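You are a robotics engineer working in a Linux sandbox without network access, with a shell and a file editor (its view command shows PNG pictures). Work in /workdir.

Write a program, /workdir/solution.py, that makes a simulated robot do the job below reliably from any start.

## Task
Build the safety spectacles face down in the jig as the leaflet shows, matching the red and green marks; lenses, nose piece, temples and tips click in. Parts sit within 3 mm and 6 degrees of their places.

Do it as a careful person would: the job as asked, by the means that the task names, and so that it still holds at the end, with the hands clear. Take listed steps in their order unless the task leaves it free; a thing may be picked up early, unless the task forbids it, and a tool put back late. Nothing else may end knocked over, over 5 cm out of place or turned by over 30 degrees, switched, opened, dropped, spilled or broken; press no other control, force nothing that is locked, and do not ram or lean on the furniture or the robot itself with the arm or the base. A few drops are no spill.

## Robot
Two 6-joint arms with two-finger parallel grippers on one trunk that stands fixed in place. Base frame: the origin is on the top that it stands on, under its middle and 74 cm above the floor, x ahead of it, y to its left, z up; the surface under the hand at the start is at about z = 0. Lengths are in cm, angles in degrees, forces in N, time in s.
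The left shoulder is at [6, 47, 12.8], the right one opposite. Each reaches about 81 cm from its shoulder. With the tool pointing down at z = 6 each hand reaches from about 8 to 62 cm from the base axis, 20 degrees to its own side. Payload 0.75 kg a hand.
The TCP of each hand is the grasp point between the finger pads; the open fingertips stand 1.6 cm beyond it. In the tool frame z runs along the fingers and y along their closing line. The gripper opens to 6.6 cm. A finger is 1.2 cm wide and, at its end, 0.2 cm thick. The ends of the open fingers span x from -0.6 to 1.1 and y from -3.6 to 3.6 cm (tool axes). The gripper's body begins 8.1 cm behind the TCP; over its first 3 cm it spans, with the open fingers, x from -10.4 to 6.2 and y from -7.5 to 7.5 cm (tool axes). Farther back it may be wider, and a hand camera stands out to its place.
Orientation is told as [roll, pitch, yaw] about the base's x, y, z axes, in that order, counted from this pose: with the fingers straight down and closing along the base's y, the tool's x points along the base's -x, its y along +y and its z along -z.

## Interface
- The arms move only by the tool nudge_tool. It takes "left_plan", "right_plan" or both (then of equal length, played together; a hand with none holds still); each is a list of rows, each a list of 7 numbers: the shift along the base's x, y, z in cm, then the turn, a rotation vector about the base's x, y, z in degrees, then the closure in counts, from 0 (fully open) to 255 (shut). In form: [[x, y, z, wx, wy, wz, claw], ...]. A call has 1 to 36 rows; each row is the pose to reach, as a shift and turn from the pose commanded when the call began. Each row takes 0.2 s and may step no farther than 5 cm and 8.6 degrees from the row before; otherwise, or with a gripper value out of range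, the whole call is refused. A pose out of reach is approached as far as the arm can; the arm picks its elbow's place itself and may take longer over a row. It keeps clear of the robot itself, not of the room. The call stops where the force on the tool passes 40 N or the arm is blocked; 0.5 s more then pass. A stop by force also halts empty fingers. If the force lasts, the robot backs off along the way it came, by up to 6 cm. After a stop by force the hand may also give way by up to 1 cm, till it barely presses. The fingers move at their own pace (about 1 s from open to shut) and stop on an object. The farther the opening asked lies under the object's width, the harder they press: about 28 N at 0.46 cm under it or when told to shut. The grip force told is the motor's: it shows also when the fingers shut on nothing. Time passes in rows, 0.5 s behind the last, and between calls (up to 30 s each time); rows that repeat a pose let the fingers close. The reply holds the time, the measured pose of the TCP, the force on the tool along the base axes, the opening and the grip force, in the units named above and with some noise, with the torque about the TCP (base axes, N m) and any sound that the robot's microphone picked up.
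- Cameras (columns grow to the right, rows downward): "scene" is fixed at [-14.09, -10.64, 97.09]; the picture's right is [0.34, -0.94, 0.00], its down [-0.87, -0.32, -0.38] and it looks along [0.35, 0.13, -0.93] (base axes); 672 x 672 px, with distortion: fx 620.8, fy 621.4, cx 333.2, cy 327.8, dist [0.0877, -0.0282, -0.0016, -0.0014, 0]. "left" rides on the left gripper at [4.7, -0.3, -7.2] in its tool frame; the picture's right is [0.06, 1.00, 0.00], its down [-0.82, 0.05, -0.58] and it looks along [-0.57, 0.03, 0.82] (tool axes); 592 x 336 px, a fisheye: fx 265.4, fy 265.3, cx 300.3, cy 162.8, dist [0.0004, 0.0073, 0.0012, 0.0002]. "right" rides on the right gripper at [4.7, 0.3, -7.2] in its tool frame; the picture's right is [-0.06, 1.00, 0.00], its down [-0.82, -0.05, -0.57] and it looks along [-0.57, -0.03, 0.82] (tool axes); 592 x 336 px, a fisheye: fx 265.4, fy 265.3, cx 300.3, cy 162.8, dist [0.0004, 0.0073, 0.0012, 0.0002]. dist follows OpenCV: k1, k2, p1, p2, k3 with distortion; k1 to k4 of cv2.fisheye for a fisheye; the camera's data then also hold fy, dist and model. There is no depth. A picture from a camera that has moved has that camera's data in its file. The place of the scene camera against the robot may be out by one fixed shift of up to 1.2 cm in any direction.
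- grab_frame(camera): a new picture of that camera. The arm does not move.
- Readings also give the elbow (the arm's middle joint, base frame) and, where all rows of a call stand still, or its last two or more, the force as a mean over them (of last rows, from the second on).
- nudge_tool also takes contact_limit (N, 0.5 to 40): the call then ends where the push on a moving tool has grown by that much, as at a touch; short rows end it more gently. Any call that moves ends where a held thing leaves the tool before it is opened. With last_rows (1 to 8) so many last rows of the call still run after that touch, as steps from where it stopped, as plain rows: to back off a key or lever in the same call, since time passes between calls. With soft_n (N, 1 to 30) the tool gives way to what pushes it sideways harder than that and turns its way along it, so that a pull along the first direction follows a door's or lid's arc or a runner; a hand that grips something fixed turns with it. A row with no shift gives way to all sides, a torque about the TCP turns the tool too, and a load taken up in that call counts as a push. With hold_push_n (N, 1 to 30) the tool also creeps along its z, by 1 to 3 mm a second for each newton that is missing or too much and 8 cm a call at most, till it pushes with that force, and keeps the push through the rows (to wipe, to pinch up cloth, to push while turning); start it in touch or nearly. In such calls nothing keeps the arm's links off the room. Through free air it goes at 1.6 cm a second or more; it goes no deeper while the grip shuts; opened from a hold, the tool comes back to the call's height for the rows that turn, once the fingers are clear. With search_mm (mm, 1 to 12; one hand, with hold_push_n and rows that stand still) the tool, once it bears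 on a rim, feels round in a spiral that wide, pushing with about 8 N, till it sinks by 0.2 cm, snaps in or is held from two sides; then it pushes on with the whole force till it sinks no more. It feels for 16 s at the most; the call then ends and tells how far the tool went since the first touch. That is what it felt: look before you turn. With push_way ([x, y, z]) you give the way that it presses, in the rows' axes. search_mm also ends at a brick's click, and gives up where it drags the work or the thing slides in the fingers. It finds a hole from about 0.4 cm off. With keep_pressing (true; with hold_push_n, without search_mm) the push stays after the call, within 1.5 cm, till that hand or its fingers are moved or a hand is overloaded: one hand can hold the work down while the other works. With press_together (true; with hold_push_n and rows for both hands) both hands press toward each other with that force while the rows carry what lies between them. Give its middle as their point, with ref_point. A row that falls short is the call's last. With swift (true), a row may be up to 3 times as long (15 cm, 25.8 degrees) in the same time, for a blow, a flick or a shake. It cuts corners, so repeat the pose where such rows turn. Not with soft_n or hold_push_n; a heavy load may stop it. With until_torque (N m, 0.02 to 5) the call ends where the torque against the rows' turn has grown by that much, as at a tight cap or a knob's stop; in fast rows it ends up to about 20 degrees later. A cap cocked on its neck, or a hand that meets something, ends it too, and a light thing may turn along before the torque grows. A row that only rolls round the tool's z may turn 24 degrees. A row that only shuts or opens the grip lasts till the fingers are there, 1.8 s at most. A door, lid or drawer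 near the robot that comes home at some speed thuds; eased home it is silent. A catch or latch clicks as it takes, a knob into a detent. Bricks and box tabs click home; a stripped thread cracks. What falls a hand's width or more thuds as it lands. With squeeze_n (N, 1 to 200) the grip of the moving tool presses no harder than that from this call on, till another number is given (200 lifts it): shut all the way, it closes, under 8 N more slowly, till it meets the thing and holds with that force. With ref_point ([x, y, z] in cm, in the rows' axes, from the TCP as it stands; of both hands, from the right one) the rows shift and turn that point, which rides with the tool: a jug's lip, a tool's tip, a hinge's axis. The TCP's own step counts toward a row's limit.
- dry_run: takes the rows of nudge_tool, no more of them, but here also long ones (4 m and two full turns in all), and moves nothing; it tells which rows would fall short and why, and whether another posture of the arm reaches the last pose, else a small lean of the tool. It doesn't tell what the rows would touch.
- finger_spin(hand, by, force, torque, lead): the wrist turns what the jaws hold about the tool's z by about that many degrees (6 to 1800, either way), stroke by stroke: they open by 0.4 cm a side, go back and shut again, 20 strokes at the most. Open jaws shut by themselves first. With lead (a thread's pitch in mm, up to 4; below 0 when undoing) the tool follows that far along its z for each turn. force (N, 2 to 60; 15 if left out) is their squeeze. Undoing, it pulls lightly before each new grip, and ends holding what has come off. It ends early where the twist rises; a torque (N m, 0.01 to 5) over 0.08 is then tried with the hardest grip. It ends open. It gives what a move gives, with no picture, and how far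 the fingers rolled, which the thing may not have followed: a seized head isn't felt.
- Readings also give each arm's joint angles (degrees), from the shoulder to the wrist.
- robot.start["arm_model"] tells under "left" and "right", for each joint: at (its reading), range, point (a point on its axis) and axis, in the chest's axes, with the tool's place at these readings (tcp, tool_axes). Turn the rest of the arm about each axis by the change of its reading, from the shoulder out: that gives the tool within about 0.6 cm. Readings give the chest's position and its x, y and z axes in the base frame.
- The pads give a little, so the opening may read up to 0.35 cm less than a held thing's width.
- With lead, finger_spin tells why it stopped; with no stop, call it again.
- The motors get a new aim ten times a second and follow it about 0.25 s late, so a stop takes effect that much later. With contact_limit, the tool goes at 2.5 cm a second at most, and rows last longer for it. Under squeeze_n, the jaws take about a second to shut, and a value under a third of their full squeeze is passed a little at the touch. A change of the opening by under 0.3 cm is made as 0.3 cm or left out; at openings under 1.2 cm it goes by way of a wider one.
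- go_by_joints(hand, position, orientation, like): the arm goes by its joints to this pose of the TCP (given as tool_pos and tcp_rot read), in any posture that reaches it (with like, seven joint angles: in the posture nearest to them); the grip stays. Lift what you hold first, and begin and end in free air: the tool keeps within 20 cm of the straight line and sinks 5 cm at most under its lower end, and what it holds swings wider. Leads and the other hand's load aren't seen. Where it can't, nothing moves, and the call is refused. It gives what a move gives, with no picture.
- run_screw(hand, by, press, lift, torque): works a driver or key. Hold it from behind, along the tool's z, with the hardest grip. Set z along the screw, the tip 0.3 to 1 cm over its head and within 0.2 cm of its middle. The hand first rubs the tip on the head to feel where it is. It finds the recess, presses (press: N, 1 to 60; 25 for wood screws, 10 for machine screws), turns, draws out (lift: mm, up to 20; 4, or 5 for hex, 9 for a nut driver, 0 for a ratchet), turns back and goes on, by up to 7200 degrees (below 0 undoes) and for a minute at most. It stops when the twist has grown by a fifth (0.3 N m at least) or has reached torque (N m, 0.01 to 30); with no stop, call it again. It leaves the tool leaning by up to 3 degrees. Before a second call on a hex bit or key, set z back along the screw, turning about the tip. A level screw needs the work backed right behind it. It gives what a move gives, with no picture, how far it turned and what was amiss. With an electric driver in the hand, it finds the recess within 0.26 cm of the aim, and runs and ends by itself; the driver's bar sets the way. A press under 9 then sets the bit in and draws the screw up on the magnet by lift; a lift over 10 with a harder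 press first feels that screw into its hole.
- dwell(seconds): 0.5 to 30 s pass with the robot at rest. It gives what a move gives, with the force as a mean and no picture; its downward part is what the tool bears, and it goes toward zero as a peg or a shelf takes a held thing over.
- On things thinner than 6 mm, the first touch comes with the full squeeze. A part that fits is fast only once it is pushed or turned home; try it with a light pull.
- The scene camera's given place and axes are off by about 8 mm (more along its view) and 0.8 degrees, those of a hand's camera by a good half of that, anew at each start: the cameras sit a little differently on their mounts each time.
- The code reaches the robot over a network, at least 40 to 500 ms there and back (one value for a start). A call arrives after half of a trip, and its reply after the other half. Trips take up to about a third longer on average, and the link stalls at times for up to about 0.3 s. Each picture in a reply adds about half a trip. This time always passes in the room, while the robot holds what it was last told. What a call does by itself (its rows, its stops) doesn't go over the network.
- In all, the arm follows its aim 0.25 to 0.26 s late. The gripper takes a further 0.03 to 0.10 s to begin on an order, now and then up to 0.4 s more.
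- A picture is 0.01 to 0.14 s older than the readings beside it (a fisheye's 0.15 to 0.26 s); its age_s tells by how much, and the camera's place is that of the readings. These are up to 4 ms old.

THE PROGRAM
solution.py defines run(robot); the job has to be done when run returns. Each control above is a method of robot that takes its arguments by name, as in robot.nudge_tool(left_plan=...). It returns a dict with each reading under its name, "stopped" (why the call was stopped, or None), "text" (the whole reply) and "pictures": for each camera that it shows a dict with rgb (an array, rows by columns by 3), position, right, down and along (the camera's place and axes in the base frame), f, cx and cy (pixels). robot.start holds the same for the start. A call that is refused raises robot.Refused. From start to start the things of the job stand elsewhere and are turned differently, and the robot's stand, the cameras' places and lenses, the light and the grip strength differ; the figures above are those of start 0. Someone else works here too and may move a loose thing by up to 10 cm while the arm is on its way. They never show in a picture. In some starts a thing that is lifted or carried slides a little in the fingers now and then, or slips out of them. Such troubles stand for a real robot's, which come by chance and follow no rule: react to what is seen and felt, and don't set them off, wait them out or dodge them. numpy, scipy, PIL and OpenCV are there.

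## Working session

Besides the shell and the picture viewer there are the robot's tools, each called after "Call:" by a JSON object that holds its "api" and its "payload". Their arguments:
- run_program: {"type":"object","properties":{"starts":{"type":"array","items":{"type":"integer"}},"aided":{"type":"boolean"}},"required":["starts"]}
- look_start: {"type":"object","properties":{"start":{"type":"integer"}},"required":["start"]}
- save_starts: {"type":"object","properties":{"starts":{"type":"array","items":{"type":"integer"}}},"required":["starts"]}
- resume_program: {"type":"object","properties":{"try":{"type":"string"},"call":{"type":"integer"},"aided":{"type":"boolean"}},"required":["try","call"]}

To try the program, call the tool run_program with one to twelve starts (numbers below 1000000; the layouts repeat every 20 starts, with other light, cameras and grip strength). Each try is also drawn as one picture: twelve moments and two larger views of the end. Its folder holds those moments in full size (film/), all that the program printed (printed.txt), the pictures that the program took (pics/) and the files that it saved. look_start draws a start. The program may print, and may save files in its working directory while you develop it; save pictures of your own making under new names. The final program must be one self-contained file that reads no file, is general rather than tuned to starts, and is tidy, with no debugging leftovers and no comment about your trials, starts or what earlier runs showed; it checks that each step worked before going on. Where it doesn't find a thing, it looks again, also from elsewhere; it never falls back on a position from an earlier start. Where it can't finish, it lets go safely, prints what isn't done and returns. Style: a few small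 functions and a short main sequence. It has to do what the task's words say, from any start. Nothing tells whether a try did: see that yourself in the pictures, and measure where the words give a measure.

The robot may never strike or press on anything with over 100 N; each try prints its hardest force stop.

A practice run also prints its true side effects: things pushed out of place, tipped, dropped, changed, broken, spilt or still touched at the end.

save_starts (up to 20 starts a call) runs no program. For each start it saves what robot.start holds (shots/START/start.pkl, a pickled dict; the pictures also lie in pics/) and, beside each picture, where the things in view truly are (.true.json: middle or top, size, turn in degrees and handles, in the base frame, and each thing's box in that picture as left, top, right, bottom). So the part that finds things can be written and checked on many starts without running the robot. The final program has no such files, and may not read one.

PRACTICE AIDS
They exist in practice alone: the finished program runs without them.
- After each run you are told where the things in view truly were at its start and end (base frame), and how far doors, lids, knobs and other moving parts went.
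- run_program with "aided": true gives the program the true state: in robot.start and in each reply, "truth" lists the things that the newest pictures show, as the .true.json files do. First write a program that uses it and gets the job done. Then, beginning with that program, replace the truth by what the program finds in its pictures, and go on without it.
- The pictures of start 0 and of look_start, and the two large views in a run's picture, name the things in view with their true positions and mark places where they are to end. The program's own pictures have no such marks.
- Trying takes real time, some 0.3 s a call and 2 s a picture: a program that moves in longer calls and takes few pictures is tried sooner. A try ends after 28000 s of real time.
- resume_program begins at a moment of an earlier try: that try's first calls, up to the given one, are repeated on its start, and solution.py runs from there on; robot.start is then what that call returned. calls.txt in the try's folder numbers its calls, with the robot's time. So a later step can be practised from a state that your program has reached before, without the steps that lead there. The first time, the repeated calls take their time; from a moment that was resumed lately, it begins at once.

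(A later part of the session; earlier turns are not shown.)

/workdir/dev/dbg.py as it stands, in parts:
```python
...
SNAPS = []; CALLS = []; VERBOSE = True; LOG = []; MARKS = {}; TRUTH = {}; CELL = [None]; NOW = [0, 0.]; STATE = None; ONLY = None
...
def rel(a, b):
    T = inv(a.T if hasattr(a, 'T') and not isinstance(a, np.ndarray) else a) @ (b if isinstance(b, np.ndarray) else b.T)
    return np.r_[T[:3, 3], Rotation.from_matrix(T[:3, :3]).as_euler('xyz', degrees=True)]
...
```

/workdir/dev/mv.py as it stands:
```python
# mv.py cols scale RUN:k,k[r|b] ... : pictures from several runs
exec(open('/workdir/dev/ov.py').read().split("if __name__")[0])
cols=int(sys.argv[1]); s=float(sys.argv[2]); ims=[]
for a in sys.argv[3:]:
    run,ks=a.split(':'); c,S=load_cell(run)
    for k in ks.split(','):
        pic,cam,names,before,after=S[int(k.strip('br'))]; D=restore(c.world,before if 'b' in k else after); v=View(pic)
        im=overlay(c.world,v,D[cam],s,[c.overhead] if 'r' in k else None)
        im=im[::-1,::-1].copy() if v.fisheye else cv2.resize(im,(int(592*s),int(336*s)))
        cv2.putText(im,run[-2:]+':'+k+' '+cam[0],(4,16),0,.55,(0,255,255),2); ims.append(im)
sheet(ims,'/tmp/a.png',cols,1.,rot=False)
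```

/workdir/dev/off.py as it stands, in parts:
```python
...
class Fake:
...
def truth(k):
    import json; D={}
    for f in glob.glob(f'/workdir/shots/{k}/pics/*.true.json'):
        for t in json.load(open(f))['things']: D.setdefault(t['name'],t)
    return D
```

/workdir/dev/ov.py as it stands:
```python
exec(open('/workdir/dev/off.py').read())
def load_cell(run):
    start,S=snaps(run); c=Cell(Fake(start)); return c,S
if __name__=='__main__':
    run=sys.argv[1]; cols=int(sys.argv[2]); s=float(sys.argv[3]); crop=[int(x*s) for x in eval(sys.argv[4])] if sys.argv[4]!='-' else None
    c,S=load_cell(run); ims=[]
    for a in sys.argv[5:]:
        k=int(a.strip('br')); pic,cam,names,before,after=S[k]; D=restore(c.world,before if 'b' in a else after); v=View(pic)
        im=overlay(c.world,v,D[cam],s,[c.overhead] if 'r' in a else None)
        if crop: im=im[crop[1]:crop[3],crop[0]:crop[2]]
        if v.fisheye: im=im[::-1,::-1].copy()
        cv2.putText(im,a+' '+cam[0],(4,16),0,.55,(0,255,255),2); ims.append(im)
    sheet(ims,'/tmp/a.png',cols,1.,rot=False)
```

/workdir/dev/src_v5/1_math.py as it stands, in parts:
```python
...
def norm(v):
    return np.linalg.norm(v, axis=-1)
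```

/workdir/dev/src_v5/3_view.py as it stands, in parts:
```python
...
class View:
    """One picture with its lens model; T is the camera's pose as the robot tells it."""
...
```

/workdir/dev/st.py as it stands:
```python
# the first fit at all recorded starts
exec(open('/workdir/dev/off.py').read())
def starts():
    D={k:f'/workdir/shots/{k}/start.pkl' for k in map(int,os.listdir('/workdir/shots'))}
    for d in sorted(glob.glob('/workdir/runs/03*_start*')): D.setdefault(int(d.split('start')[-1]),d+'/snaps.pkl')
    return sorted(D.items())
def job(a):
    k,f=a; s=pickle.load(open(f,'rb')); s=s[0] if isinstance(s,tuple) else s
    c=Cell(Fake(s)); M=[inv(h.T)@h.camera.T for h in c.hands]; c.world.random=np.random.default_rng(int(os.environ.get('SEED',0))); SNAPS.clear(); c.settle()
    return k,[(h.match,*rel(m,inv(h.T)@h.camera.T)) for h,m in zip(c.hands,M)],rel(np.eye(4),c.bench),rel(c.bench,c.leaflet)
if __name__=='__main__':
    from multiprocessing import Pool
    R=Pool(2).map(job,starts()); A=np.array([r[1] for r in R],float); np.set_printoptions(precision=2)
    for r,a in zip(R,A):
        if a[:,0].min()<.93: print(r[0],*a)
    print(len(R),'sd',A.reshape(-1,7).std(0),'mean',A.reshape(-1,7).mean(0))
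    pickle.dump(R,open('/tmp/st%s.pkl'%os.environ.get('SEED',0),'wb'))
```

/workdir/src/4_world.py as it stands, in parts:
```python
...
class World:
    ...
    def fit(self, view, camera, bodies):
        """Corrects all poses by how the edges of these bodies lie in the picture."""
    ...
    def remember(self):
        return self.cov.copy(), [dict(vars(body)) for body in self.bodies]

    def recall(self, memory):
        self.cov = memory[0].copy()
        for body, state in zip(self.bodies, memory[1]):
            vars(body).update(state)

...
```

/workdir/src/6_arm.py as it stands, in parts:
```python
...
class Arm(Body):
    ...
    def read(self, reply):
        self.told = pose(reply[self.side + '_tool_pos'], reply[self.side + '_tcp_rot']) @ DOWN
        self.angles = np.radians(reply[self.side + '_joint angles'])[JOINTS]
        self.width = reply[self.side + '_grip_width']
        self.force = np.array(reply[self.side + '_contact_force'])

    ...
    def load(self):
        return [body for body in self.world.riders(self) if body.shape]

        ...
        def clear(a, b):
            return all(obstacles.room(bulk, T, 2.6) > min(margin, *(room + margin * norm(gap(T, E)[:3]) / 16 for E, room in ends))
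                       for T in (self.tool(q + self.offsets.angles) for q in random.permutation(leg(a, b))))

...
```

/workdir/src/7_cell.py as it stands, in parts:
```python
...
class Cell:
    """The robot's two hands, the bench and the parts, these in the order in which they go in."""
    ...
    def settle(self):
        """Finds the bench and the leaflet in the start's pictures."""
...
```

View /tmp/a.png

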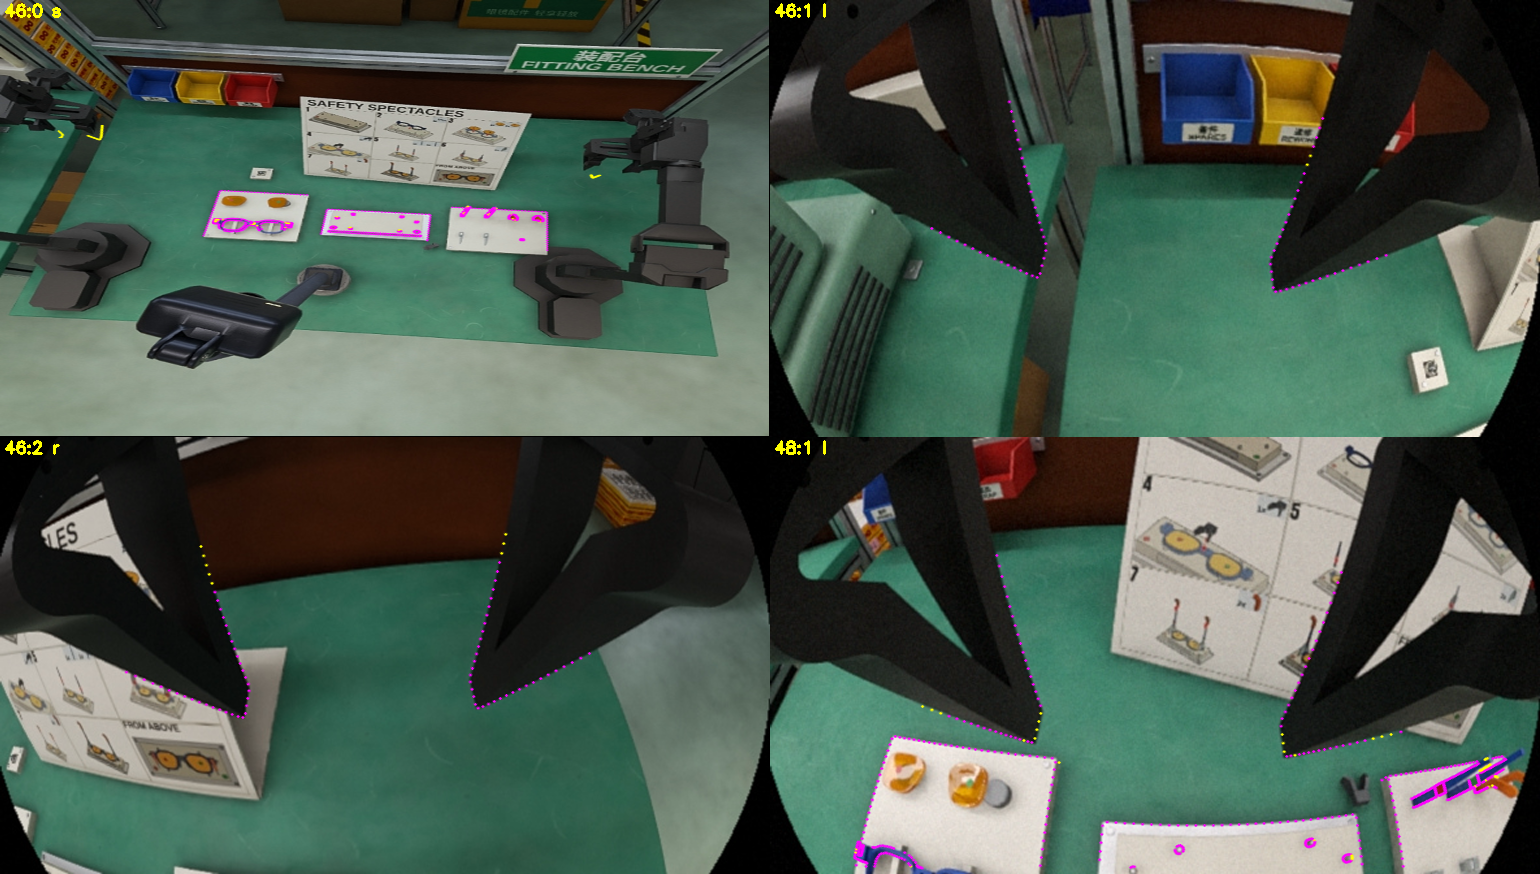

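```bash
cd /workdir; export OMP_NUM_THREADS=1 OPENBLAS_NUM_THREADS=1; cat > dev/st2.py <<'E'
exec(open('/workdir/dev/st.py').read().split('def job')[0])
J={0:(26,2),1:(31,7),2:(31,-3),3:(31,2),4:(26,12),5:(21,7),6:(21,-8),7:(31,7),8:(31,-3),9:(31,-3),10:(31,2),11:(26,2),12:(21,2),13:(26,-3),14:(26,-3),15:(31,7),16:(26,7),17:(31,7),18:(26,2),19:(31,-3)}
def job(a):
    k,f=a; s=pickle.load(open(f,'rb')); s=s[0] if isinstance(s,tuple) else s; c=Cell(Fake(s)); mem=c.world.remember(); out=[]; v=View(s['pictures']['scene']); T0=c.overhead.T
    for seed in range(6):
        c.world.recall(mem); c.world.random=np.random.default_rng(seed); SNAPS.clear(); c.world.fit(v,c.overhead,[c.bench])
        out.append((c.bench.match,*(c.bench.T[:2,3]-J[k%20]),rel(np.eye(4),c.bench)[5],*rel(T0,c.overhead)))
    return k,np.array(out)
if __name__=='__main__':
    from multiprocessing import Pool
    R=Pool(2).map(job,starts()); A=np.array([r[1] for r in R]); print('sd',A.reshape(-1,10).std(0),'mean',A.reshape(-1,10).mean(0))
    for k,a in R:
        for x in a[(a[:,0]<.9)|(norm(a[:,1:3])>3.5)][:3]: print(k,x)
E
time python dev/st2.py
```

```text
sd [0.06 0.9  0.84 0.3  0.04 0.19 0.91 0.27 0.37 0.21] mean [ 0.92 -0.51 -0.05 -0.03  0.02 -0.1  -0.73 -0.14  0.1  -0.03]
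2 [ 0.86 -1.75  0.37 -0.21  0.02 -0.03 -0.26  0.23 -0.08  0.02]
2 [ 0.86 -1.75  0.37 -0.21  0.02 -0.03 -0.25  0.23 -0.08  0.02]
2 [ 0.86 -1.76  0.37 -0.2   0.02 -0.03 -0.25  0.23 -0.08  0.02]
3 [ 0.87  0.84 -0.14  0.04  0.05  0.03 -0.45 -0.28  0.48 -0.08]
3 [ 0.87  0.82 -0.13  0.04  0.05  0.03 -0.46 -0.3   0.48 -0.09]
3 [ 0.87  0.84 -0.14  0.04  0.05  0.03 -0.46 -0.29  0.48 -0.08]
9 [ 0.9   0.04  1.13  0.21  0.02 -0.06 -1.51 -0.28  0.72 -0.11]
10 [ 0.88 -0.88  0.65 -0.41  0.05 -0.02 -0.95 -0.42  0.12 -0.16]
10 [ 0.87 -0.87  0.65 -0.41  0.05 -0.02 -0.94 -0.42  0.11 -0.16]
10 [ 0.88 -0.89  0.65 -0.41  0.05 -0.02 -0.95 -0.42  0.12 -0.16]
11 [ 0.89 -0.45  0.39 -0.41  0.01 -0.24 -2.03 -0.57  0.24 -0.25]
11 [ 0.89 -0.44  0.39 -0.41  0.01 -0.24 -2.03 -0.57  0.24 -0.25]
11 [ 0.89 -0.46  0.39 -0.41  0.01 -0.24 -2.04 -0.57  0.23 -0.25]
13 [ 0.89 -1.26  0.18 -0.03 -0.02  0.03  0.04  0.22  0.27 -0.47]
13 [ 0.89 -1.25  0.17 -0.03 -0.02  0.03  0.03  0.23  0.27 -0.47]
13 [ 0.89 -1.27  0.17 -0.03 -0.02  0.03  0.04  0.22  0.27 -0.48]
15 [ 0.81 -1.56  0.5  -0.26  0.06 -0.01  0.13 -0.35 -0.08 -0.04]
15 [ 0.81 -1.56  0.49 -0.26  0.06 -0.01  0.13 -0.34 -0.08 -0.04]
15 [ 0.81 -1.54  0.5  -0.26  0.06 -0.01  0.13 -0.34 -0.09 -0.04]
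17 [ 0.86 -1.75  0.08  0.25  0.05 -0.65 -1.89  0.04  0.35 -0.17]
17 [ 0.86 -1.7   0.04  0.26  0.05 -0.63 -1.83  0.07  0.36 -0.18]
17 [ 0.86 -1.7   0.03  0.26  0.06 -0.62 -1.81  0.08  0.36 -0.17]
18 [ 0.88 -0.88  1.29  0.38  0.   -0.67 -2.68  0.31  0.01  0.18]
18 [ 0.85 -0.87  1.27  0.39  0.02 -0.67 -2.67  0.32  0.01  0.18]
18 [ 0.88 -0.87  1.25  0.39  0.01 -0.66 -2.65  0.32  0.02  0.18]
19 [ 0.88 -0.89  0.09  0.26 -0.01  0.07  0.16 -0.55  0.23  0.03]
19 [ 0.88 -0.87  0.06  0.26 -0.01  0.07  0.17 -0.54  0.24  0.03]
19 [ 0.88 -0.83  0.02  0.27 -0.01  0.08  0.2  -0.52  0.26  0.03]
22 [ 0.83 -1.54  0.78  0.24  0.03 -0.54 -1.53 -0.04  0.37 -0.31]
22 [ 0.83 -1.54  0.76  0.24  0.02 -0.53 -1.51 -0.03  0.37 -0.32]
22 [ 0.83 -1.55  0.77  0.24  0.02 -0.54 -1.53 -0.04  0.37 -0.32]
23 [ 0.73  0.26 -1.13  0.1   0.07 -0.06 -0.46 -0.57  0.26 -0.05]
23 [ 0.73  0.29 -1.03  0.08  0.07 -0.08 -0.55 -0.6   0.24 -0.04]
23 [ 0.72  0.33 -1.14  0.1   0.07 -0.06 -0.46 -0.57  0.25 -0.04]
24 [ 0.84  0.85 -2.77 -0.67  0.06 -0.03 -0.5  -0.55 -0.31 -0.14]
24 [ 0.84  0.85 -2.7  -0.68  0.06 -0.04 -0.51 -0.56 -0.34 -0.13]
24 [ 0.84  0.86 -2.75 -0.67  0.06 -0.03 -0.49 -0.55 -0.32 -0.14]
27 [ 0.87 -0.35  1.32  0.27  0.07  0.01 -0.25 -0.12  0.24  0.04]
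27 [ 0.87 -0.36  1.32  0.27  0.07  0.01 -0.26 -0.13  0.24  0.04]
27 [ 0.87 -0.36  1.32  0.27  0.07  0.01 -0.26 -0.13  0.24  0.04]
35 [ 0.89 -0.78 -0.93  0.31  0.02  0.06 -0.04 -0.02  0.27  0.06]
35 [ 0.89 -0.78 -0.92  0.31  0.02  0.06 -0.04 -0.02  0.27  0.06]
35 [ 0.89 -0.8  -0.93  0.31  0.02  0.06 -0.05 -0.03  0.27  0.06]
41 [ 0.84 -2.17 -0.97 -0.22  0.06 -0.11 -1.03 -0.13 -0.22  0.03]
41 [ 0.85 -2.2  -0.94 -0.22  0.06 -0.11 -1.05 -0.14 -0.22  0.04]
41 [ 0.85 -2.17 -0.96 -0.22  0.05 -0.1  -1.03 -0.13 -0.22  0.04]
43 [ 0.89  0.3  -0.59 -0.1   0.01  0.08  0.05 -0.2  -0.04 -0.02]
43 [ 0.89  0.32 -0.56 -0.1   0.01  0.08  0.06 -0.19 -0.05 -0.01]
43 [ 0.89  0.3  -0.59 -0.1   0.01  0.08  0.06 -0.2  -0.04 -0.02]
48 [ 0.88  0.49 -0.94 -0.35  0.05  0.06 -0.12 -0.05  0.69 -0.26]
48 [ 0.88  0.54 -0.95 -0.35  0.05  0.06 -0.1  -0.03  0.66 -0.25]
48 [ 0.88  0.51 -0.94 -0.35  0.05  0.06 -0.11 -0.05  0.68 -0.25]
51 [ 0.84  0.35  0.2  -0.21  0.01 -0.02 -0.18 -0.37  0.69 -0.22]
51 [ 0.84  0.34  0.2  -0.21  0.01 -0.02 -0.18 -0.38  0.7  -0.22]
51 [ 0.84  0.36  0.18 -0.21  0.01 -0.02 -0.16 -0.36  0.69 -0.22]
54 [ 0.85 -0.73  0.4  -0.34 -0.01 -0.02 -0.09 -0.17  0.44 -0.23]
54 [ 0.85 -0.75  0.39 -0.34 -0.01 -0.02 -0.09 -0.18  0.44 -0.23]
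54 [ 0.85 -0.79  0.37 -0.34 -0.01 -0.02 -0.1  -0.21  0.45 -0.23]
real	0m50.161s
user	1m28.516s
sys	0m2.499s
```

```bash
cd /workdir; export OMP_NUM_THREADS=1 OPENBLAS_NUM_THREADS=1; cat > dev/st3.py <<'E'
exec(open('/workdir/dev/st2.py').read().split('def job')[0])
LT={k:truth(k).get('leaflet') for k in range(20)}
def job(a):
    k,f=a; s=pickle.load(open(f,'rb')); s=s[0] if isinstance(s,tuple) else s; out=[]; t=LT[k%20]; yaw=t['yaw']+90
    want=np.r_[np.array(t['centre'][:2])-J[k%20]-9.9*np.array([np.cos(np.radians(yaw)),np.sin(np.radians(yaw))]),yaw]
    c=Cell(Fake(s)); mem=c.world.remember()
    for seed in range(3):
        c.world.recall(mem); c.world.random=np.random.default_rng(seed); SNAPS.clear(); LOG.clear(); c.settle()
        out.append((*(c.bench.T[:2,3]-J[k%20]),*(rel(c.bench,c.leaflet)[[0,1,5]]-want),*[S[4]['bodies']['leaflet'][4] or 0 for S in SNAPS[-3:]],min(h.match for h in c.hands)))
    return k,np.array(out)
if __name__=='__main__':
    from multiprocessing import Pool
    R=Pool(2).map(job,starts()); A=np.array([r[1] for r in R]); print('sd',A.reshape(-1,9).std(0),'mean',A.reshape(-1,9).mean(0))
    for k,a in R:
        for x in a[(norm(a[:,:2])>2.5)|(abs(a[:,2])>.9)|(abs(a[:,3])>1.5)|(abs(a[:,4])>2)][:2]: print(k,x)
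E
time python dev/st3.py;  python dev/mv.py 2 1.3 032_start41:3,4,5 031_start39:3
```

```text
Traceback (most recent call last):
  File "/workdir/dev/st3.py", line 1, in <module>
    exec(open('/workdir/dev/st2.py').read().split('def job')[0])
    ~~~~^^^^^^^^^^^^^^^^^^^^^^^^^^^^^^^^^^^^^^^^^^^^^^^^^^^^^^^^
  File "<string>", line 1
    exec(open('/workdir/dev/st.py').read().split('
                                                 ^
SyntaxError: unterminated string literal (detected at line 1)

real	0m0.036s
user	0m0.027s
sys	0m0.008s
```

View /tmp/a.png

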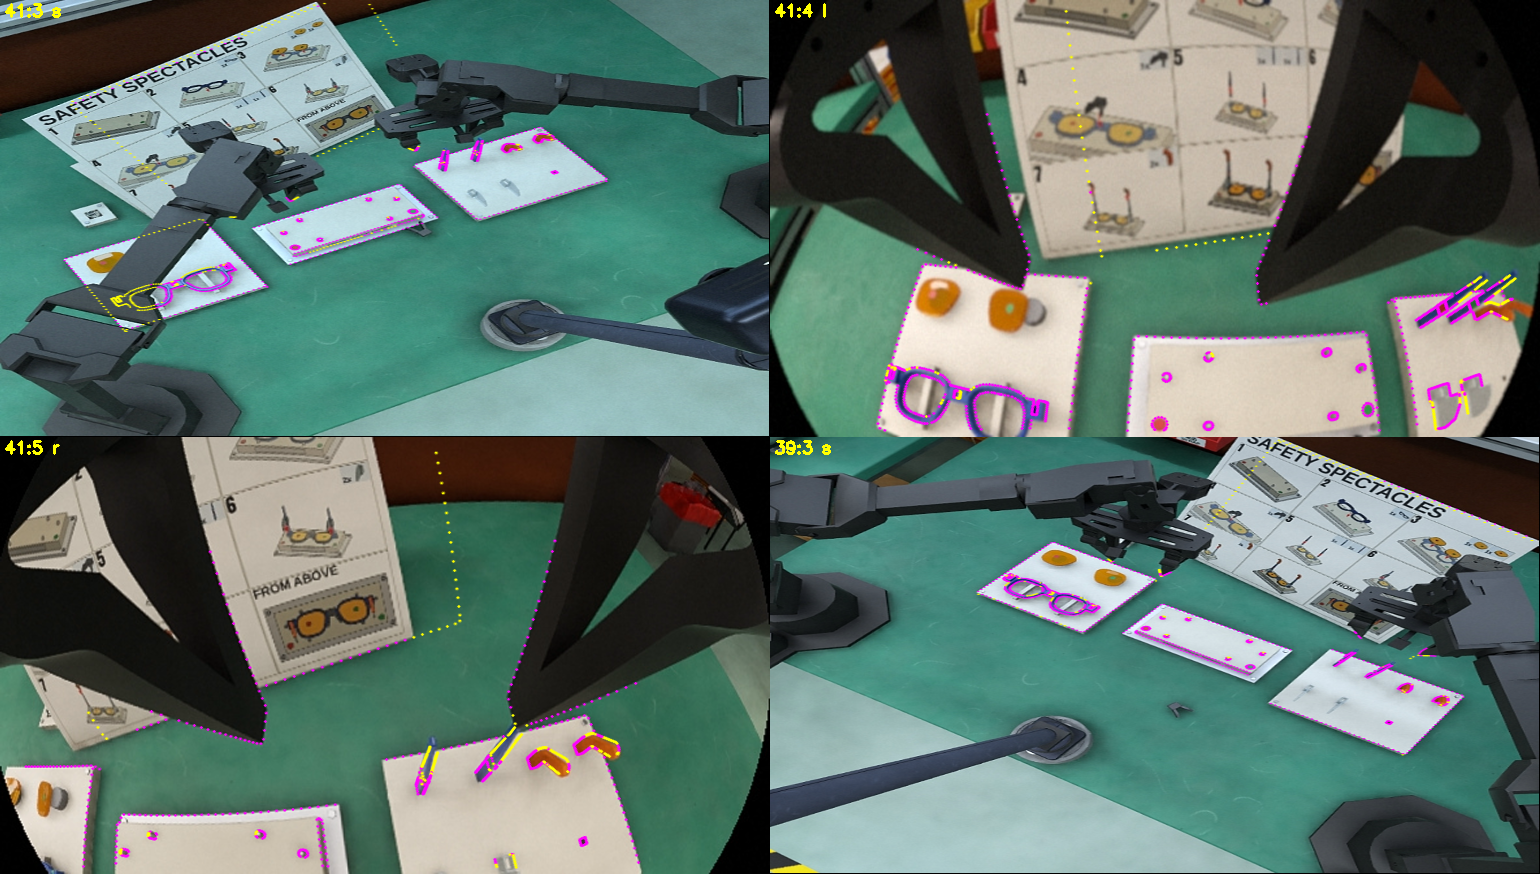

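```bash
cd /workdir; wc src/*.py; cat src/1_math.py src/2_shapes.py src/3_view.py
```

```text
   80   301  2283 src/1_math.py
  222  1524 11669 src/2_shapes.py
  100   775  6152 src/3_view.py
  167   946  8227 src/4_world.py
  131  1120  8881 src/5_find.py
  269  1753 13721 src/6_arm.py
  226  1650 12974 src/7_cell.py
  363  1908 15145 src/8_skills.py
 1558  9977 79052 total
"""Builds the safety spectacles in the jig.

Solid models of the bench, the parts and the fingers are laid on the edges in the hand cameras' pictures.
One Kalman filter holds their poses together with the arms' joint offsets and the cameras' mounts, and the
hands are steered by it. Lengths are in cm; poses are 4x4 matrices in the base frame unless said otherwise.
"""
from collections import namedtuple
from itertools import islice, product

import cv2
import numpy as np
from scipy.linalg import expm
from scipy.ndimage import binary_dilation, binary_erosion, binary_opening
from scipy.spatial import ConvexHull
from scipy.spatial.distance import cdist
from scipy.spatial.transform import Rotation
from scipy.stats.qmc import Halton


class Trouble(Exception):
    """A step did not work."""


def expect(holds, otherwise):
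    if not holds:
        raise Trouble(otherwise)


# ---------------------------------------------------------------- poses

def pose(place=(0, 0, 0), turn=(0, 0, 0)):
    """A pose from a place and roll, pitch and yaw in degrees."""
    T = np.eye(4)
    T[:3, :3] = Rotation.from_euler('xyz', turn, degrees=True).as_matrix()
    T[:3, 3] = place
    return T


def pose_from_axes(place, axes):
    T = pose(place)
    T[:3, :3] = Rotation.from_matrix(np.transpose(axes)).as_matrix()
    return T


inv = np.linalg.inv
DOWN = pose(turn=(0, 180, 0))  # the tool's axes with the fingers straight down


def raised(T, height):
    return pose((0, 0, height)) @ T


def apply(T, points):
    return np.asarray(points, float) @ T[:3, :3].T + T[:3, 3]


def screw(twist):
    """The motion along a twist (shift, turn in radians)."""
    x, y, z, a, b, c = twist
    return expm(np.array([[0, -c, b, x], [c, 0, -a, y], [-b, a, 0, z], [0, 0, 0, 0]]))


def adjoint(T):
    R = T[:3, :3]
    return np.block([[R, np.cross(T[:3, 3], R.T).T], [np.zeros((3, 3)), R]])


def gap(goal, T):
    """The shift and the rotation vector in degrees that take T to the goal."""
    return np.r_[goal[:3, 3] - T[:3, 3], Rotation.from_matrix(goal[:3, :3] @ T[:3, :3].T).as_rotvec(degrees=True)]


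def lean(direction):
    """Degrees from straight up."""
    return np.degrees(np.arctan2(norm(direction[:2]), direction[2]))


def norm(v):
    return np.linalg.norm(v, axis=-1)


# ---------------------------------------------------------------- solid models

COLOURS = {  # what faces up, what faces sideways
    'table': ((75, 150, 128), (75, 150, 128)), 'white': ((222, 220, 215), (130, 130, 120)),
    'metal': ((215, 215, 228), (120, 125, 130)), 'pin': ((150, 150, 150), (130, 130, 128)),
    'red': ((215, 70, 70),) * 2, 'green': ((70, 165, 90),) * 2, 'blue': ((60, 85, 165), (45, 70, 150)),
    'amber': ((205, 135, 10),) * 2, 'orange': ((200, 95, 20), (185, 85, 15)), 'grey': ((95, 98, 102),) * 2,
    'clear': ((140, 152, 152),) * 2, 'hole': ((35, 38, 50),) * 2, 'post': ((100, 100, 100),) * 2,
    'finger': ((25, 25, 25),) * 2, 'print': ((222, 220, 215), (130, 130, 120))}
MATERIALS = list(COLOURS)
SIDES = {'red': 1, 'green': -1}


def features(rgb):
    """Brightness and two hues, all little touched by exposure."""
    g = np.log(np.asarray(rgb, np.float32) + 25)
    return np.stack([g @ np.float32([.3, .55, .15]), g[..., 0] - g[..., 1], g[..., 2] - g[..., 1]], -1)


LOOKS = features([c for pair in COLOURS.values() for c in pair])


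class Shape:
    """Convex solids, each (material, corners, spacing of the samples on its edges; 0 if it only hides things)."""

    def __init__(self, solids, berth=0):
        self.berth = berth  # how much wider the hands take it to be
        hulls = [ConvexHull(corners) for _, corners, _ in solids]
        faces = [h.equations[np.unique(h.equations.round(5), axis=0, return_index=True)[1]] for h in hulls]
        self.planes = np.tile([0., 0, 0, -1], (len(solids), max(map(len, faces)), 1))
        for planes, own in zip(self.planes, faces):
            planes[:len(own)] = own
        self.materials = np.array([MATERIALS.index(s[0]) for s in solids])
        self.centres = np.array([(h.min_bound + h.max_bound) / 2 for h in hulls])
        self.radii = np.array([norm(h.points - c).max() for h, c in zip(hulls, self.centres)])
        wire = np.array([row[:3] for hull, radius in zip(hulls, self.radii) for row in self.samples(hull, .3 + radius / 15)])
        self.wire = np.vstack([wire[np.unique((wire / .3).round(), axis=0, return_index=True)[1]]] + [h.points for h in hulls])
        rows = np.reshape([[*row, material] for hull, solid, material in zip(hulls, solids, self.materials)
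                           if solid[2] for row in self.samples(hull, solid[2])], (-1, 13))
        self.points, self.spans, self.normals = rows[:, :3], rows[:, 3:6], rows[:, 6:12].reshape(-1, 2, 3)
        self.edge_materials = rows[:, 12].astype(int)

    @staticmethod
    def samples(hull, spacing):
        """Points along the edges, each with its piece of edge and the normals of the faces that meet there."""
        normals = hull.equations[:, :3]
        for i, triangle in enumerate(hull.simplices):
            for k, j in enumerate(hull.neighbors[i]):
                if j > i and normals[i] @ normals[j] < .9999:
                    a, b = hull.points[np.delete(triangle, k)]
                    n = max(1, round(norm(b - a) / spacing))
                    for m in range(n):
                        yield [*(a + (b - a) * (m + .5) / n), *((b - a) / n), *normals[i], *normals[j]]

    def fill(self):
        """Points spread evenly through the shape, and their materials."""
        points = self.wire.min(0) + np.ptp(self.wire, axis=0) * Halton(3, scramble=False).random(12000)
        materials = np.full(len(points), -1)
        for planes, material in zip(self.planes, self.materials):
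            materials[(points @ planes[:, :3].T + planes[:, 3]).max(1) < 0] = material
        return points[materials >= 0][:700], materials[materials >= 0][:700]

    def cast(self, eye, rays, up):
        """For rays in the shape's frame: the distance to the first hit and the index of its looks."""
        centres = self.centres - eye
        along = rays @ centres.T
        ray, solid = np.nonzero(((centres ** 2).sum(1) - along ** 2 < self.radii ** 2) & (along > -self.radii))
        normals = self.planes[solid, :, :3]
        slope = np.einsum('pfk,pk->pf', normals, rays[ray]) + 1e-15
        t = -(self.planes[..., :3] @ eye + self.planes[..., 3])[solid] / slope
        entries = np.where(slope < 0, t, -np.inf)
        face, entry = entries.argmax(1), entries.max(1)
        hit = np.nonzero((entry > 0) & (entry < np.where(slope > 0, t, np.inf).min(1)))[0]
        hit = hit[np.argsort(-entry[hit])]
        depth, label = np.full(len(rays), np.inf), np.zeros(len(rays), int)
        depth[ray[hit]] = entry[hit]
        label[ray[hit]] = 2 * self.materials[solid[hit]] + (normals[hit, face[hit]] @ up < .6)
        return depth, label


class Bulk:
    """Shapes at their poses, taken together to tell how near other things come."""

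    def __init__(self, solids):
        most = max(shape.planes.shape[1] for shape, _ in solids)
        self.planes = np.vstack([np.pad(shape.planes, ((0, 0), (0, most - shape.planes.shape[1]), (0, 0)), 'edge') @ inv(T)
                                 - (0, 0, 0, shape.berth) for shape, T in solids])
        self.centres = np.vstack([apply(T, shape.centres) for shape, T in solids])
        self.radii = np.concatenate([shape.radii + shape.berth for shape, _ in solids])
        self.wire = np.vstack([apply(T, shape.wire) for shape, T in solids])

    def distance(self, points, far):
        point, solid = np.nonzero(cdist(points, self.centres) < self.radii + far)
        return np.einsum('pfk,pk->pf', self.planes[solid], np.c_[points, np.ones(len(points))][point]).max(1).min(initial=far)

    def room(self, other, T, far=1.):
        """The gap to the other bulk at pose T, up to `far`."""
        return min(self.distance(apply(T, other.wire), far), other.distance(apply(inv(T), self.wire), far))


def box(xs, ys, zs, at=(0, 0)):
    return np.array([(x + at[0], y + at[1], z) for x in xs for y in ys for z in zs], float)


def slab(half_x, half_y, zs, at=(0, 0)):
    return box((-half_x, half_x), (-half_y, half_y), zs, at)


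def prism(outline, zs):
    return np.array([(x, y, z) for x, y in outline for z in zs])


def plate(profile, half_y):
    return np.array([(x, y, z) for x, z in profile for y in (-half_y, half_y)])


def outline(radii, at=(0, 0), side=1):
    angles = np.linspace(0, 2 * np.pi, len(radii), endpoint=False)
    return np.c_[radii * np.cos(angles), side * np.sin(angles) * radii] + at


def disc(radius, zs, at):
    return prism(outline(np.full(14, radius), at), zs)


LENS_RADII = np.array([1.95, 2.06, 2.33, 2.62, 2.63, 2.54, 2.62, 2.59, 2.3, 2.02,
                       1.94, 2., 2.05, 2.05, 2.07, 2.2, 2.56, 2.57, 2.32, 2.06])
RIM_PROFILE = [(-.14, 0), (-.16, .15), (.11, .57), (.35, .555), (.475, .47), (.465, .11), (.32, 0)]
RIM_Y, SOCKET_X, SOCKET_Y, BRIDGE_X = 3.7, 1., 7.21, .95


def bench_shape():
    """The table with the jig, the two trays and the test ball's block, about the middle of the jig's foot."""
    solids = [('table', slab(70, 90, (-9, -.02)), 0), ('metal', slab(4.96, 11, (-.01, .79)), .7),
              ('white', slab(3.77, 9.43, (.79, 3.01)), .5),
              ('white', slab(8.99, 9.5, (-.01, 1.4), (1, 25.02)), .7), ('white', slab(8, 10, (-.01, 1.43), (0, -25.02)), .7),
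              ('hole', slab(.3, .3, (1.3, 1.432), (-3, -30.02)), .15), ('print', slab(2.3, 2.3, (0, 2.2), (18, 27)), 0)]
    for colour, side in SIDES.items():
        solids += [(colour, disc(.56, (2.9, 3.02), (-2.59, 8.52 * side)), .3),
                   ('post', disc(1., (1.4, 2.6), (6, 25.02 + 5 * side)), 0),
                   ('white', slab(3, .4, (1.4, 2.39), (-3.5, 25.02 + 3.7 * side)), 0),
                   ('white', slab(.4, .17, (1.4, 2.9), (-2.5, -20.02 + 2.5 * side)), 0),
                   ('white', slab(.25, .14, (1.4, 2.6), (5.03, -30.02 + 2.5 * side)), 0)]
        for x, y in ((2.69, 5), (-2.67, 5), (1.02, 8.17)):
            pin = np.vstack([disc(.295, (3, 3.49), (x, y * side)), disc(.2, (3.62,), (x, y * side))])
            solids.append(('pin', pin, .2))
    return Shape(solids)


def leaflet_shape():
    """About the middle of its front edge."""
    return Shape([('print', plate([(0, 0), (0, .6), (15.2, 26.5), (15.9, 26.2), (1, 0)], 21), 1)], 1.5)


def stand_shape():
    """The robot's mast and the feet of its arms."""
    solids = [disc(5.5, (0, 3), (0, 0)), disc(3.5, (0, 60), (0, 0))]
    for y in (-47, 47):
        solids += [disc(11.5, (0, 2), (6, y)), disc(7, (0, 16), (6, y))]
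    return Shape([('finger', solid, 0) for solid in solids])


def frame_shape():
    solids = [('blue', slab(.63, .9, (0, .59), (BRIDGE_X, 0)), .15), ('hole', slab(.3, .3, (.3, .592), (BRIDGE_X, 0)), .1)]
    for colour, side in SIDES.items():
        socket = (SOCKET_X, SOCKET_Y * side)
        solids += [('blue', slab(.78, .595, (0, 1.095), socket), .15), ('hole', slab(.37, .2, (.5, 1.097), socket), .1),
                   (colour, disc(.19, (1.09, 1.105), (1.58, SOCKET_Y * side)), .1),
                   ('blue', slab(.68, .2, (0, .5), (SOCKET_X, 6.5 * side)), 0)]
        rim = np.array([prism(outline(LENS_RADII + out, (0, RIM_Y * side), side), (z,)) for out, z in RIM_PROFILE])
        solids += [('blue', np.vstack([rim[:, k - 1], rim[:, k]]), .3) for k in range(len(LENS_RADII))]
    return Shape(solids)


def lens_shape(colour):
    side = SIDES[colour]
    return Shape([('amber', prism(outline(LENS_RADII, side=side), (.05, .44)), .3),
                  (colour, disc(.4, (.3, .445), (.2, .66 * side)), .2)])


def nose_shape():
    """About the middle of the block's underside, with the peg below it."""
    prong = plate([(0, -.05), (0, .9), (-1.09, 1.33), (-1.92, .81), (-1.85, -.07)], .18)
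    prong = apply(pose((-.54, .57, 0), (0, 0, -19)), prong)
    return Shape([('grey', slab(.57, .76, (0, .9)), .1), ('grey', slab(.26, .26, (-.52, 0)), .1),
                  ('grey', prong, .1), ('grey', prong * [1, -1, 1], .1)])


def temple_shape(colour):
    return Shape([('pin', slab(.3, .15, (0, .8)), .1), ('blue', slab(.425, .195, (.8, 4.43)), .2),
                  (colour, slab(.45, .2, (4.43, 5.63)), .15),
                  ('blue', np.vstack([slab(.43, .195, (5.63,)), slab(.265, .15, (9.6,))]), .2),
                  ('blue', slab(.25, .14, (9.6, 11.2)), .15),
                  ('finger', slab(.27, .16, (11.08, 11.22)), 0)])  # its end may shine or not


def shield_shape():
    wing = [(-.63, 0), (-.63, 3.62), (-1.58, 3.51), (-2.8, 2.6), (-3.39, 1.19), (-3.39, 0)]
    return Shape([('clear', slab(.63, .39, (0, 2.16)), .15), ('clear', plate(wing, .12), .15)])


def tip_shape():
    neck = [(-.5, 1.68), (.5, 1.68), (.41, 2.6), (-.6, 2.55)]
    bend = [(-.6, 2.55), (.41, 2.6), (-1.57, 5.13), (-2.11, 5.14), (-2.39, 4.78), (-2.35, 4.43)]
    return Shape([('orange', slab(.5, .305, (0, 1.68)), .15), *(('orange', plate(p, .305), .15) for p in (neck, bend))])


def finger_shape(side):
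    """In the tool frame, with the gripper shut."""
    end, waist = box((-.18, .83), (-.01, .11), (1.7,)), box((-1.7, 1.68), (.42, 1.92), (-2.5,))
    waist[:, 0] += (waist[:, 0] > 0) * (waist[:, 1] < 1) * .4
    root = box((-3, 3.2), (.5, 3.2), (-4.6, -6.5))
    return Shape([('finger', np.vstack([end, waist]) * [1, side, 1], .25), ('finger', np.vstack([waist, root]) * [1, side, 1], 0)])


def gripper_shape():
    """What lies behind the fingers: the camera, the rail, a second camera and the wrist."""
    return Shape([('finger', solid, 0) for solid in (
        plate([(2, -9), (2, -7.8), (5.2, -6.9), (6.3, -8.1), (5.2, -9.4)], 1.5),
        box((-2.2, 2.4), (-7.5, 7.5), (-11.1, -8.1)), slab(3.2, 3.3, (-11.1, -6.5)),
        plate([(-3, -10.8), (-10.5, -9.5), (-11.7, -12), (-7, -14.7), (-3, -14)], 2.8), slab(4.2, 4.2, (-24, -11)))])

# ---------------------------------------------------------------- pictures

class View:
    """One picture with its lens model; T is the camera's pose as the robot tells it."""

    def __init__(self, picture):
        self.f = np.array([picture['f'], picture.get('fy', picture['f'])], float)
        self.centre = np.array([picture['cx'], picture['cy']], float)
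        self.dist = np.array(picture.get('dist', np.zeros(5)), float)
        self.fisheye = picture.get('model') == 'fisheye'
        self.T = pose_from_axes(picture['position'], [picture['right'], picture['down'], picture['along']])
        self.rgb = cv2.GaussianBlur(np.asarray(picture['rgb'], np.float32), (0, 0), .6)
        self.size = np.array(self.rgb.shape[1::-1])

    def stretch(self, r):
        """How far out in the picture a ray lies, against how far out it would without distortion."""
        k = self.dist
        return np.polyval([*k[3::-1], 1] if self.fisheye else [k[4], k[1], k[0], 1], np.minimum(r, 1.5) ** 2)

    def project(self, points):
        """The pixels of points in the camera's frame."""
        r, z = norm(points[..., :2]) + 1e-12, points[..., 2]
        out = np.arctan2(r, z) if self.fisheye else r / np.maximum(z, 1e-3)
        return points[..., :2] * (out * self.stretch(out) / r)[..., None] * self.f + self.centre

    def rays(self, pixels):
        flat = (pixels - self.centre) / self.f
        seen = out = norm(flat) + 1e-12
        for _ in range(6):
            out = seen / self.stretch(out)
        angle = out if self.fisheye else np.arctan(out)
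        return np.c_[flat * (np.sin(angle) / seen)[:, None], np.cos(angle)]

    def shows(self, pixels):
        inside = ((pixels > 4) & (pixels < self.size - 5)).all(-1)
        return inside & (norm(pixels - self.centre) < 285) if self.fisheye else inside

    def cast(self, scene, eye, pixels):
        """Depth and looks of what the scene, a list of (shape, pose), shows at these pixels."""
        rays = self.rays(pixels) @ eye[:3, :3].T
        depth, label = np.full(len(rays), np.inf), np.zeros(len(rays), int)
        for shape, T in scene:
            own_depth, own_label = shape.cast(apply(inv(T), eye[:3, 3]), rays @ T[:3, :3], T[2, :3])
            label = np.where(own_depth < depth, own_label, label)
            depth = np.minimum(depth, own_depth)
        return depth, label

    def edges(self, shape, T, scene, eye):
        """The samples on the shape's edges that should show: point, normal in the picture, change of looks, weight."""
        facing = np.einsum('nsk,nk->ns', shape.normals, apply(inv(T), eye[:3, 3]) - shape.points) > 0
        up = shape.normals @ T[2, :3] > .6
        i = np.nonzero((facing[:, 0] != facing[:, 1]) | (facing.all(1) & (up[:, 0] != up[:, 1])))[0]
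        to_camera = inv(eye) @ T
        i = i[self.shows(self.project(apply(to_camera, shape.points[i])))]
        points, spans = apply(to_camera, shape.points[i]), shape.spans[i] @ to_camera[:3, :3].T
        pixels = self.project(points)
        along = self.project(points + spans / 2) - self.project(points - spans / 2)
        length = norm(along) + 1e-12
        across = along[:, ::-1] * [-1, 1] / length[:, None]
        probes = np.vstack([pixels + s * across for s in (-.05, .05, -1.6, 1.6)])
        depth, label = (a.reshape(4, -1) for a in self.cast(scene, eye, probes))
        change = LOOKS[label[1]] - LOOKS[label[0]]
        own = label // 2 == shape.edge_materials[i]
        good = own[:2].any(0) & (depth[:2].min(0) > norm(points) - .12) & (norm(change) > .24)
        good &= (norm(LOOKS[label[:2]] - LOOKS[label[2:]]) < .2).all(0)
        good &= (own | (label // 2 != MATERIALS.index('finger')) | (depth > norm(points) + .6)).all(0)
        good &= (shape.edge_materials[i] != MATERIALS.index('clear')) | (depth.max(0) < 70)  # the room's looks are unknown
        good &= ~((shape.points[i, 2] == -.01) & (shape.spans[i, 2] == 0))  # a foot's edge lies in its own shadow
        return shape.points[i][good], across[good], change[good], np.minimum(length[good] / 5, 1)

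    def locate(self, pixels, across, change, reach):
        """How far along each normal the picture shows that change of looks, and how clearly (0 to 1)."""
        offsets = np.arange(-2 * round(reach) - 2, 2 * round(reach) + 3) / 2
        profile = 0
        for aside in (-.8, 0, .8):
            at = (pixels + aside * across[:, ::-1] * [1, -1])[:, None] + offsets[:, None] * across[:, None]
            profile = profile + cv2.remap(self.rgb, at.astype(np.float32), None, cv2.INTER_LINEAR,
                                          borderMode=cv2.BORDER_REPLICATE) / 3
        looks, offsets, n = features(profile), offsets[1:-1], np.arange(len(pixels))
        match = np.einsum('nsk,nk->ns', looks[:, 2:] - looks[:, :-2], change) / (change ** 2).sum(1)[:, None]
        peak = (match[:, 1:-1] >= match[:, :-2]) & (match[:, 1:-1] > match[:, 2:])
        score = peak * np.minimum(match[:, 1:-1], .3) * np.exp(-.5 * (offsets[1:-1] / (reach + .5)) ** 2)
        k = score.argmax(1) + 1
        clear = (score.max(1) > 0) * (match[n, k] > .07) * np.minimum(match[n, k] / .2, 1)
        slope = profile[:, 2:] - profile[:, :-2]
        steepness = np.einsum('nsk,nk->ns', slope, slope[n, k])
        near = np.clip(k[:, None] + np.arange(-2, 3), 1, len(offsets) - 2)
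        k = near[n, steepness[n[:, None], near].argmax(1)]
        before, middle, after = (steepness[n, k + d] for d in (-1, 0, 1))
        return offsets[k] + np.clip((before - after) / np.minimum(before - 2 * middle + after, -1e-9) / 4, -.5, .5), clear

    def contrast(self, pixels, across, change, blur):
        """For each set of pixels, how well the blurred picture shows the changes of looks there (1: fully)."""
        looks = cv2.GaussianBlur(features(self.rgb), (0, 0), blur)
        ahead, behind = (cv2.remap(looks, (pixels + s * blur * across).astype(np.float32), None, cv2.INTER_NEAREST)
                         for s in (1, -1))
        match = np.einsum('tnk,nk->tn', ahead - behind, change) / (change ** 2).sum(1) / .68
        return (match.clip(-.3, 1) * self.shows(pixels)).mean(1)
```

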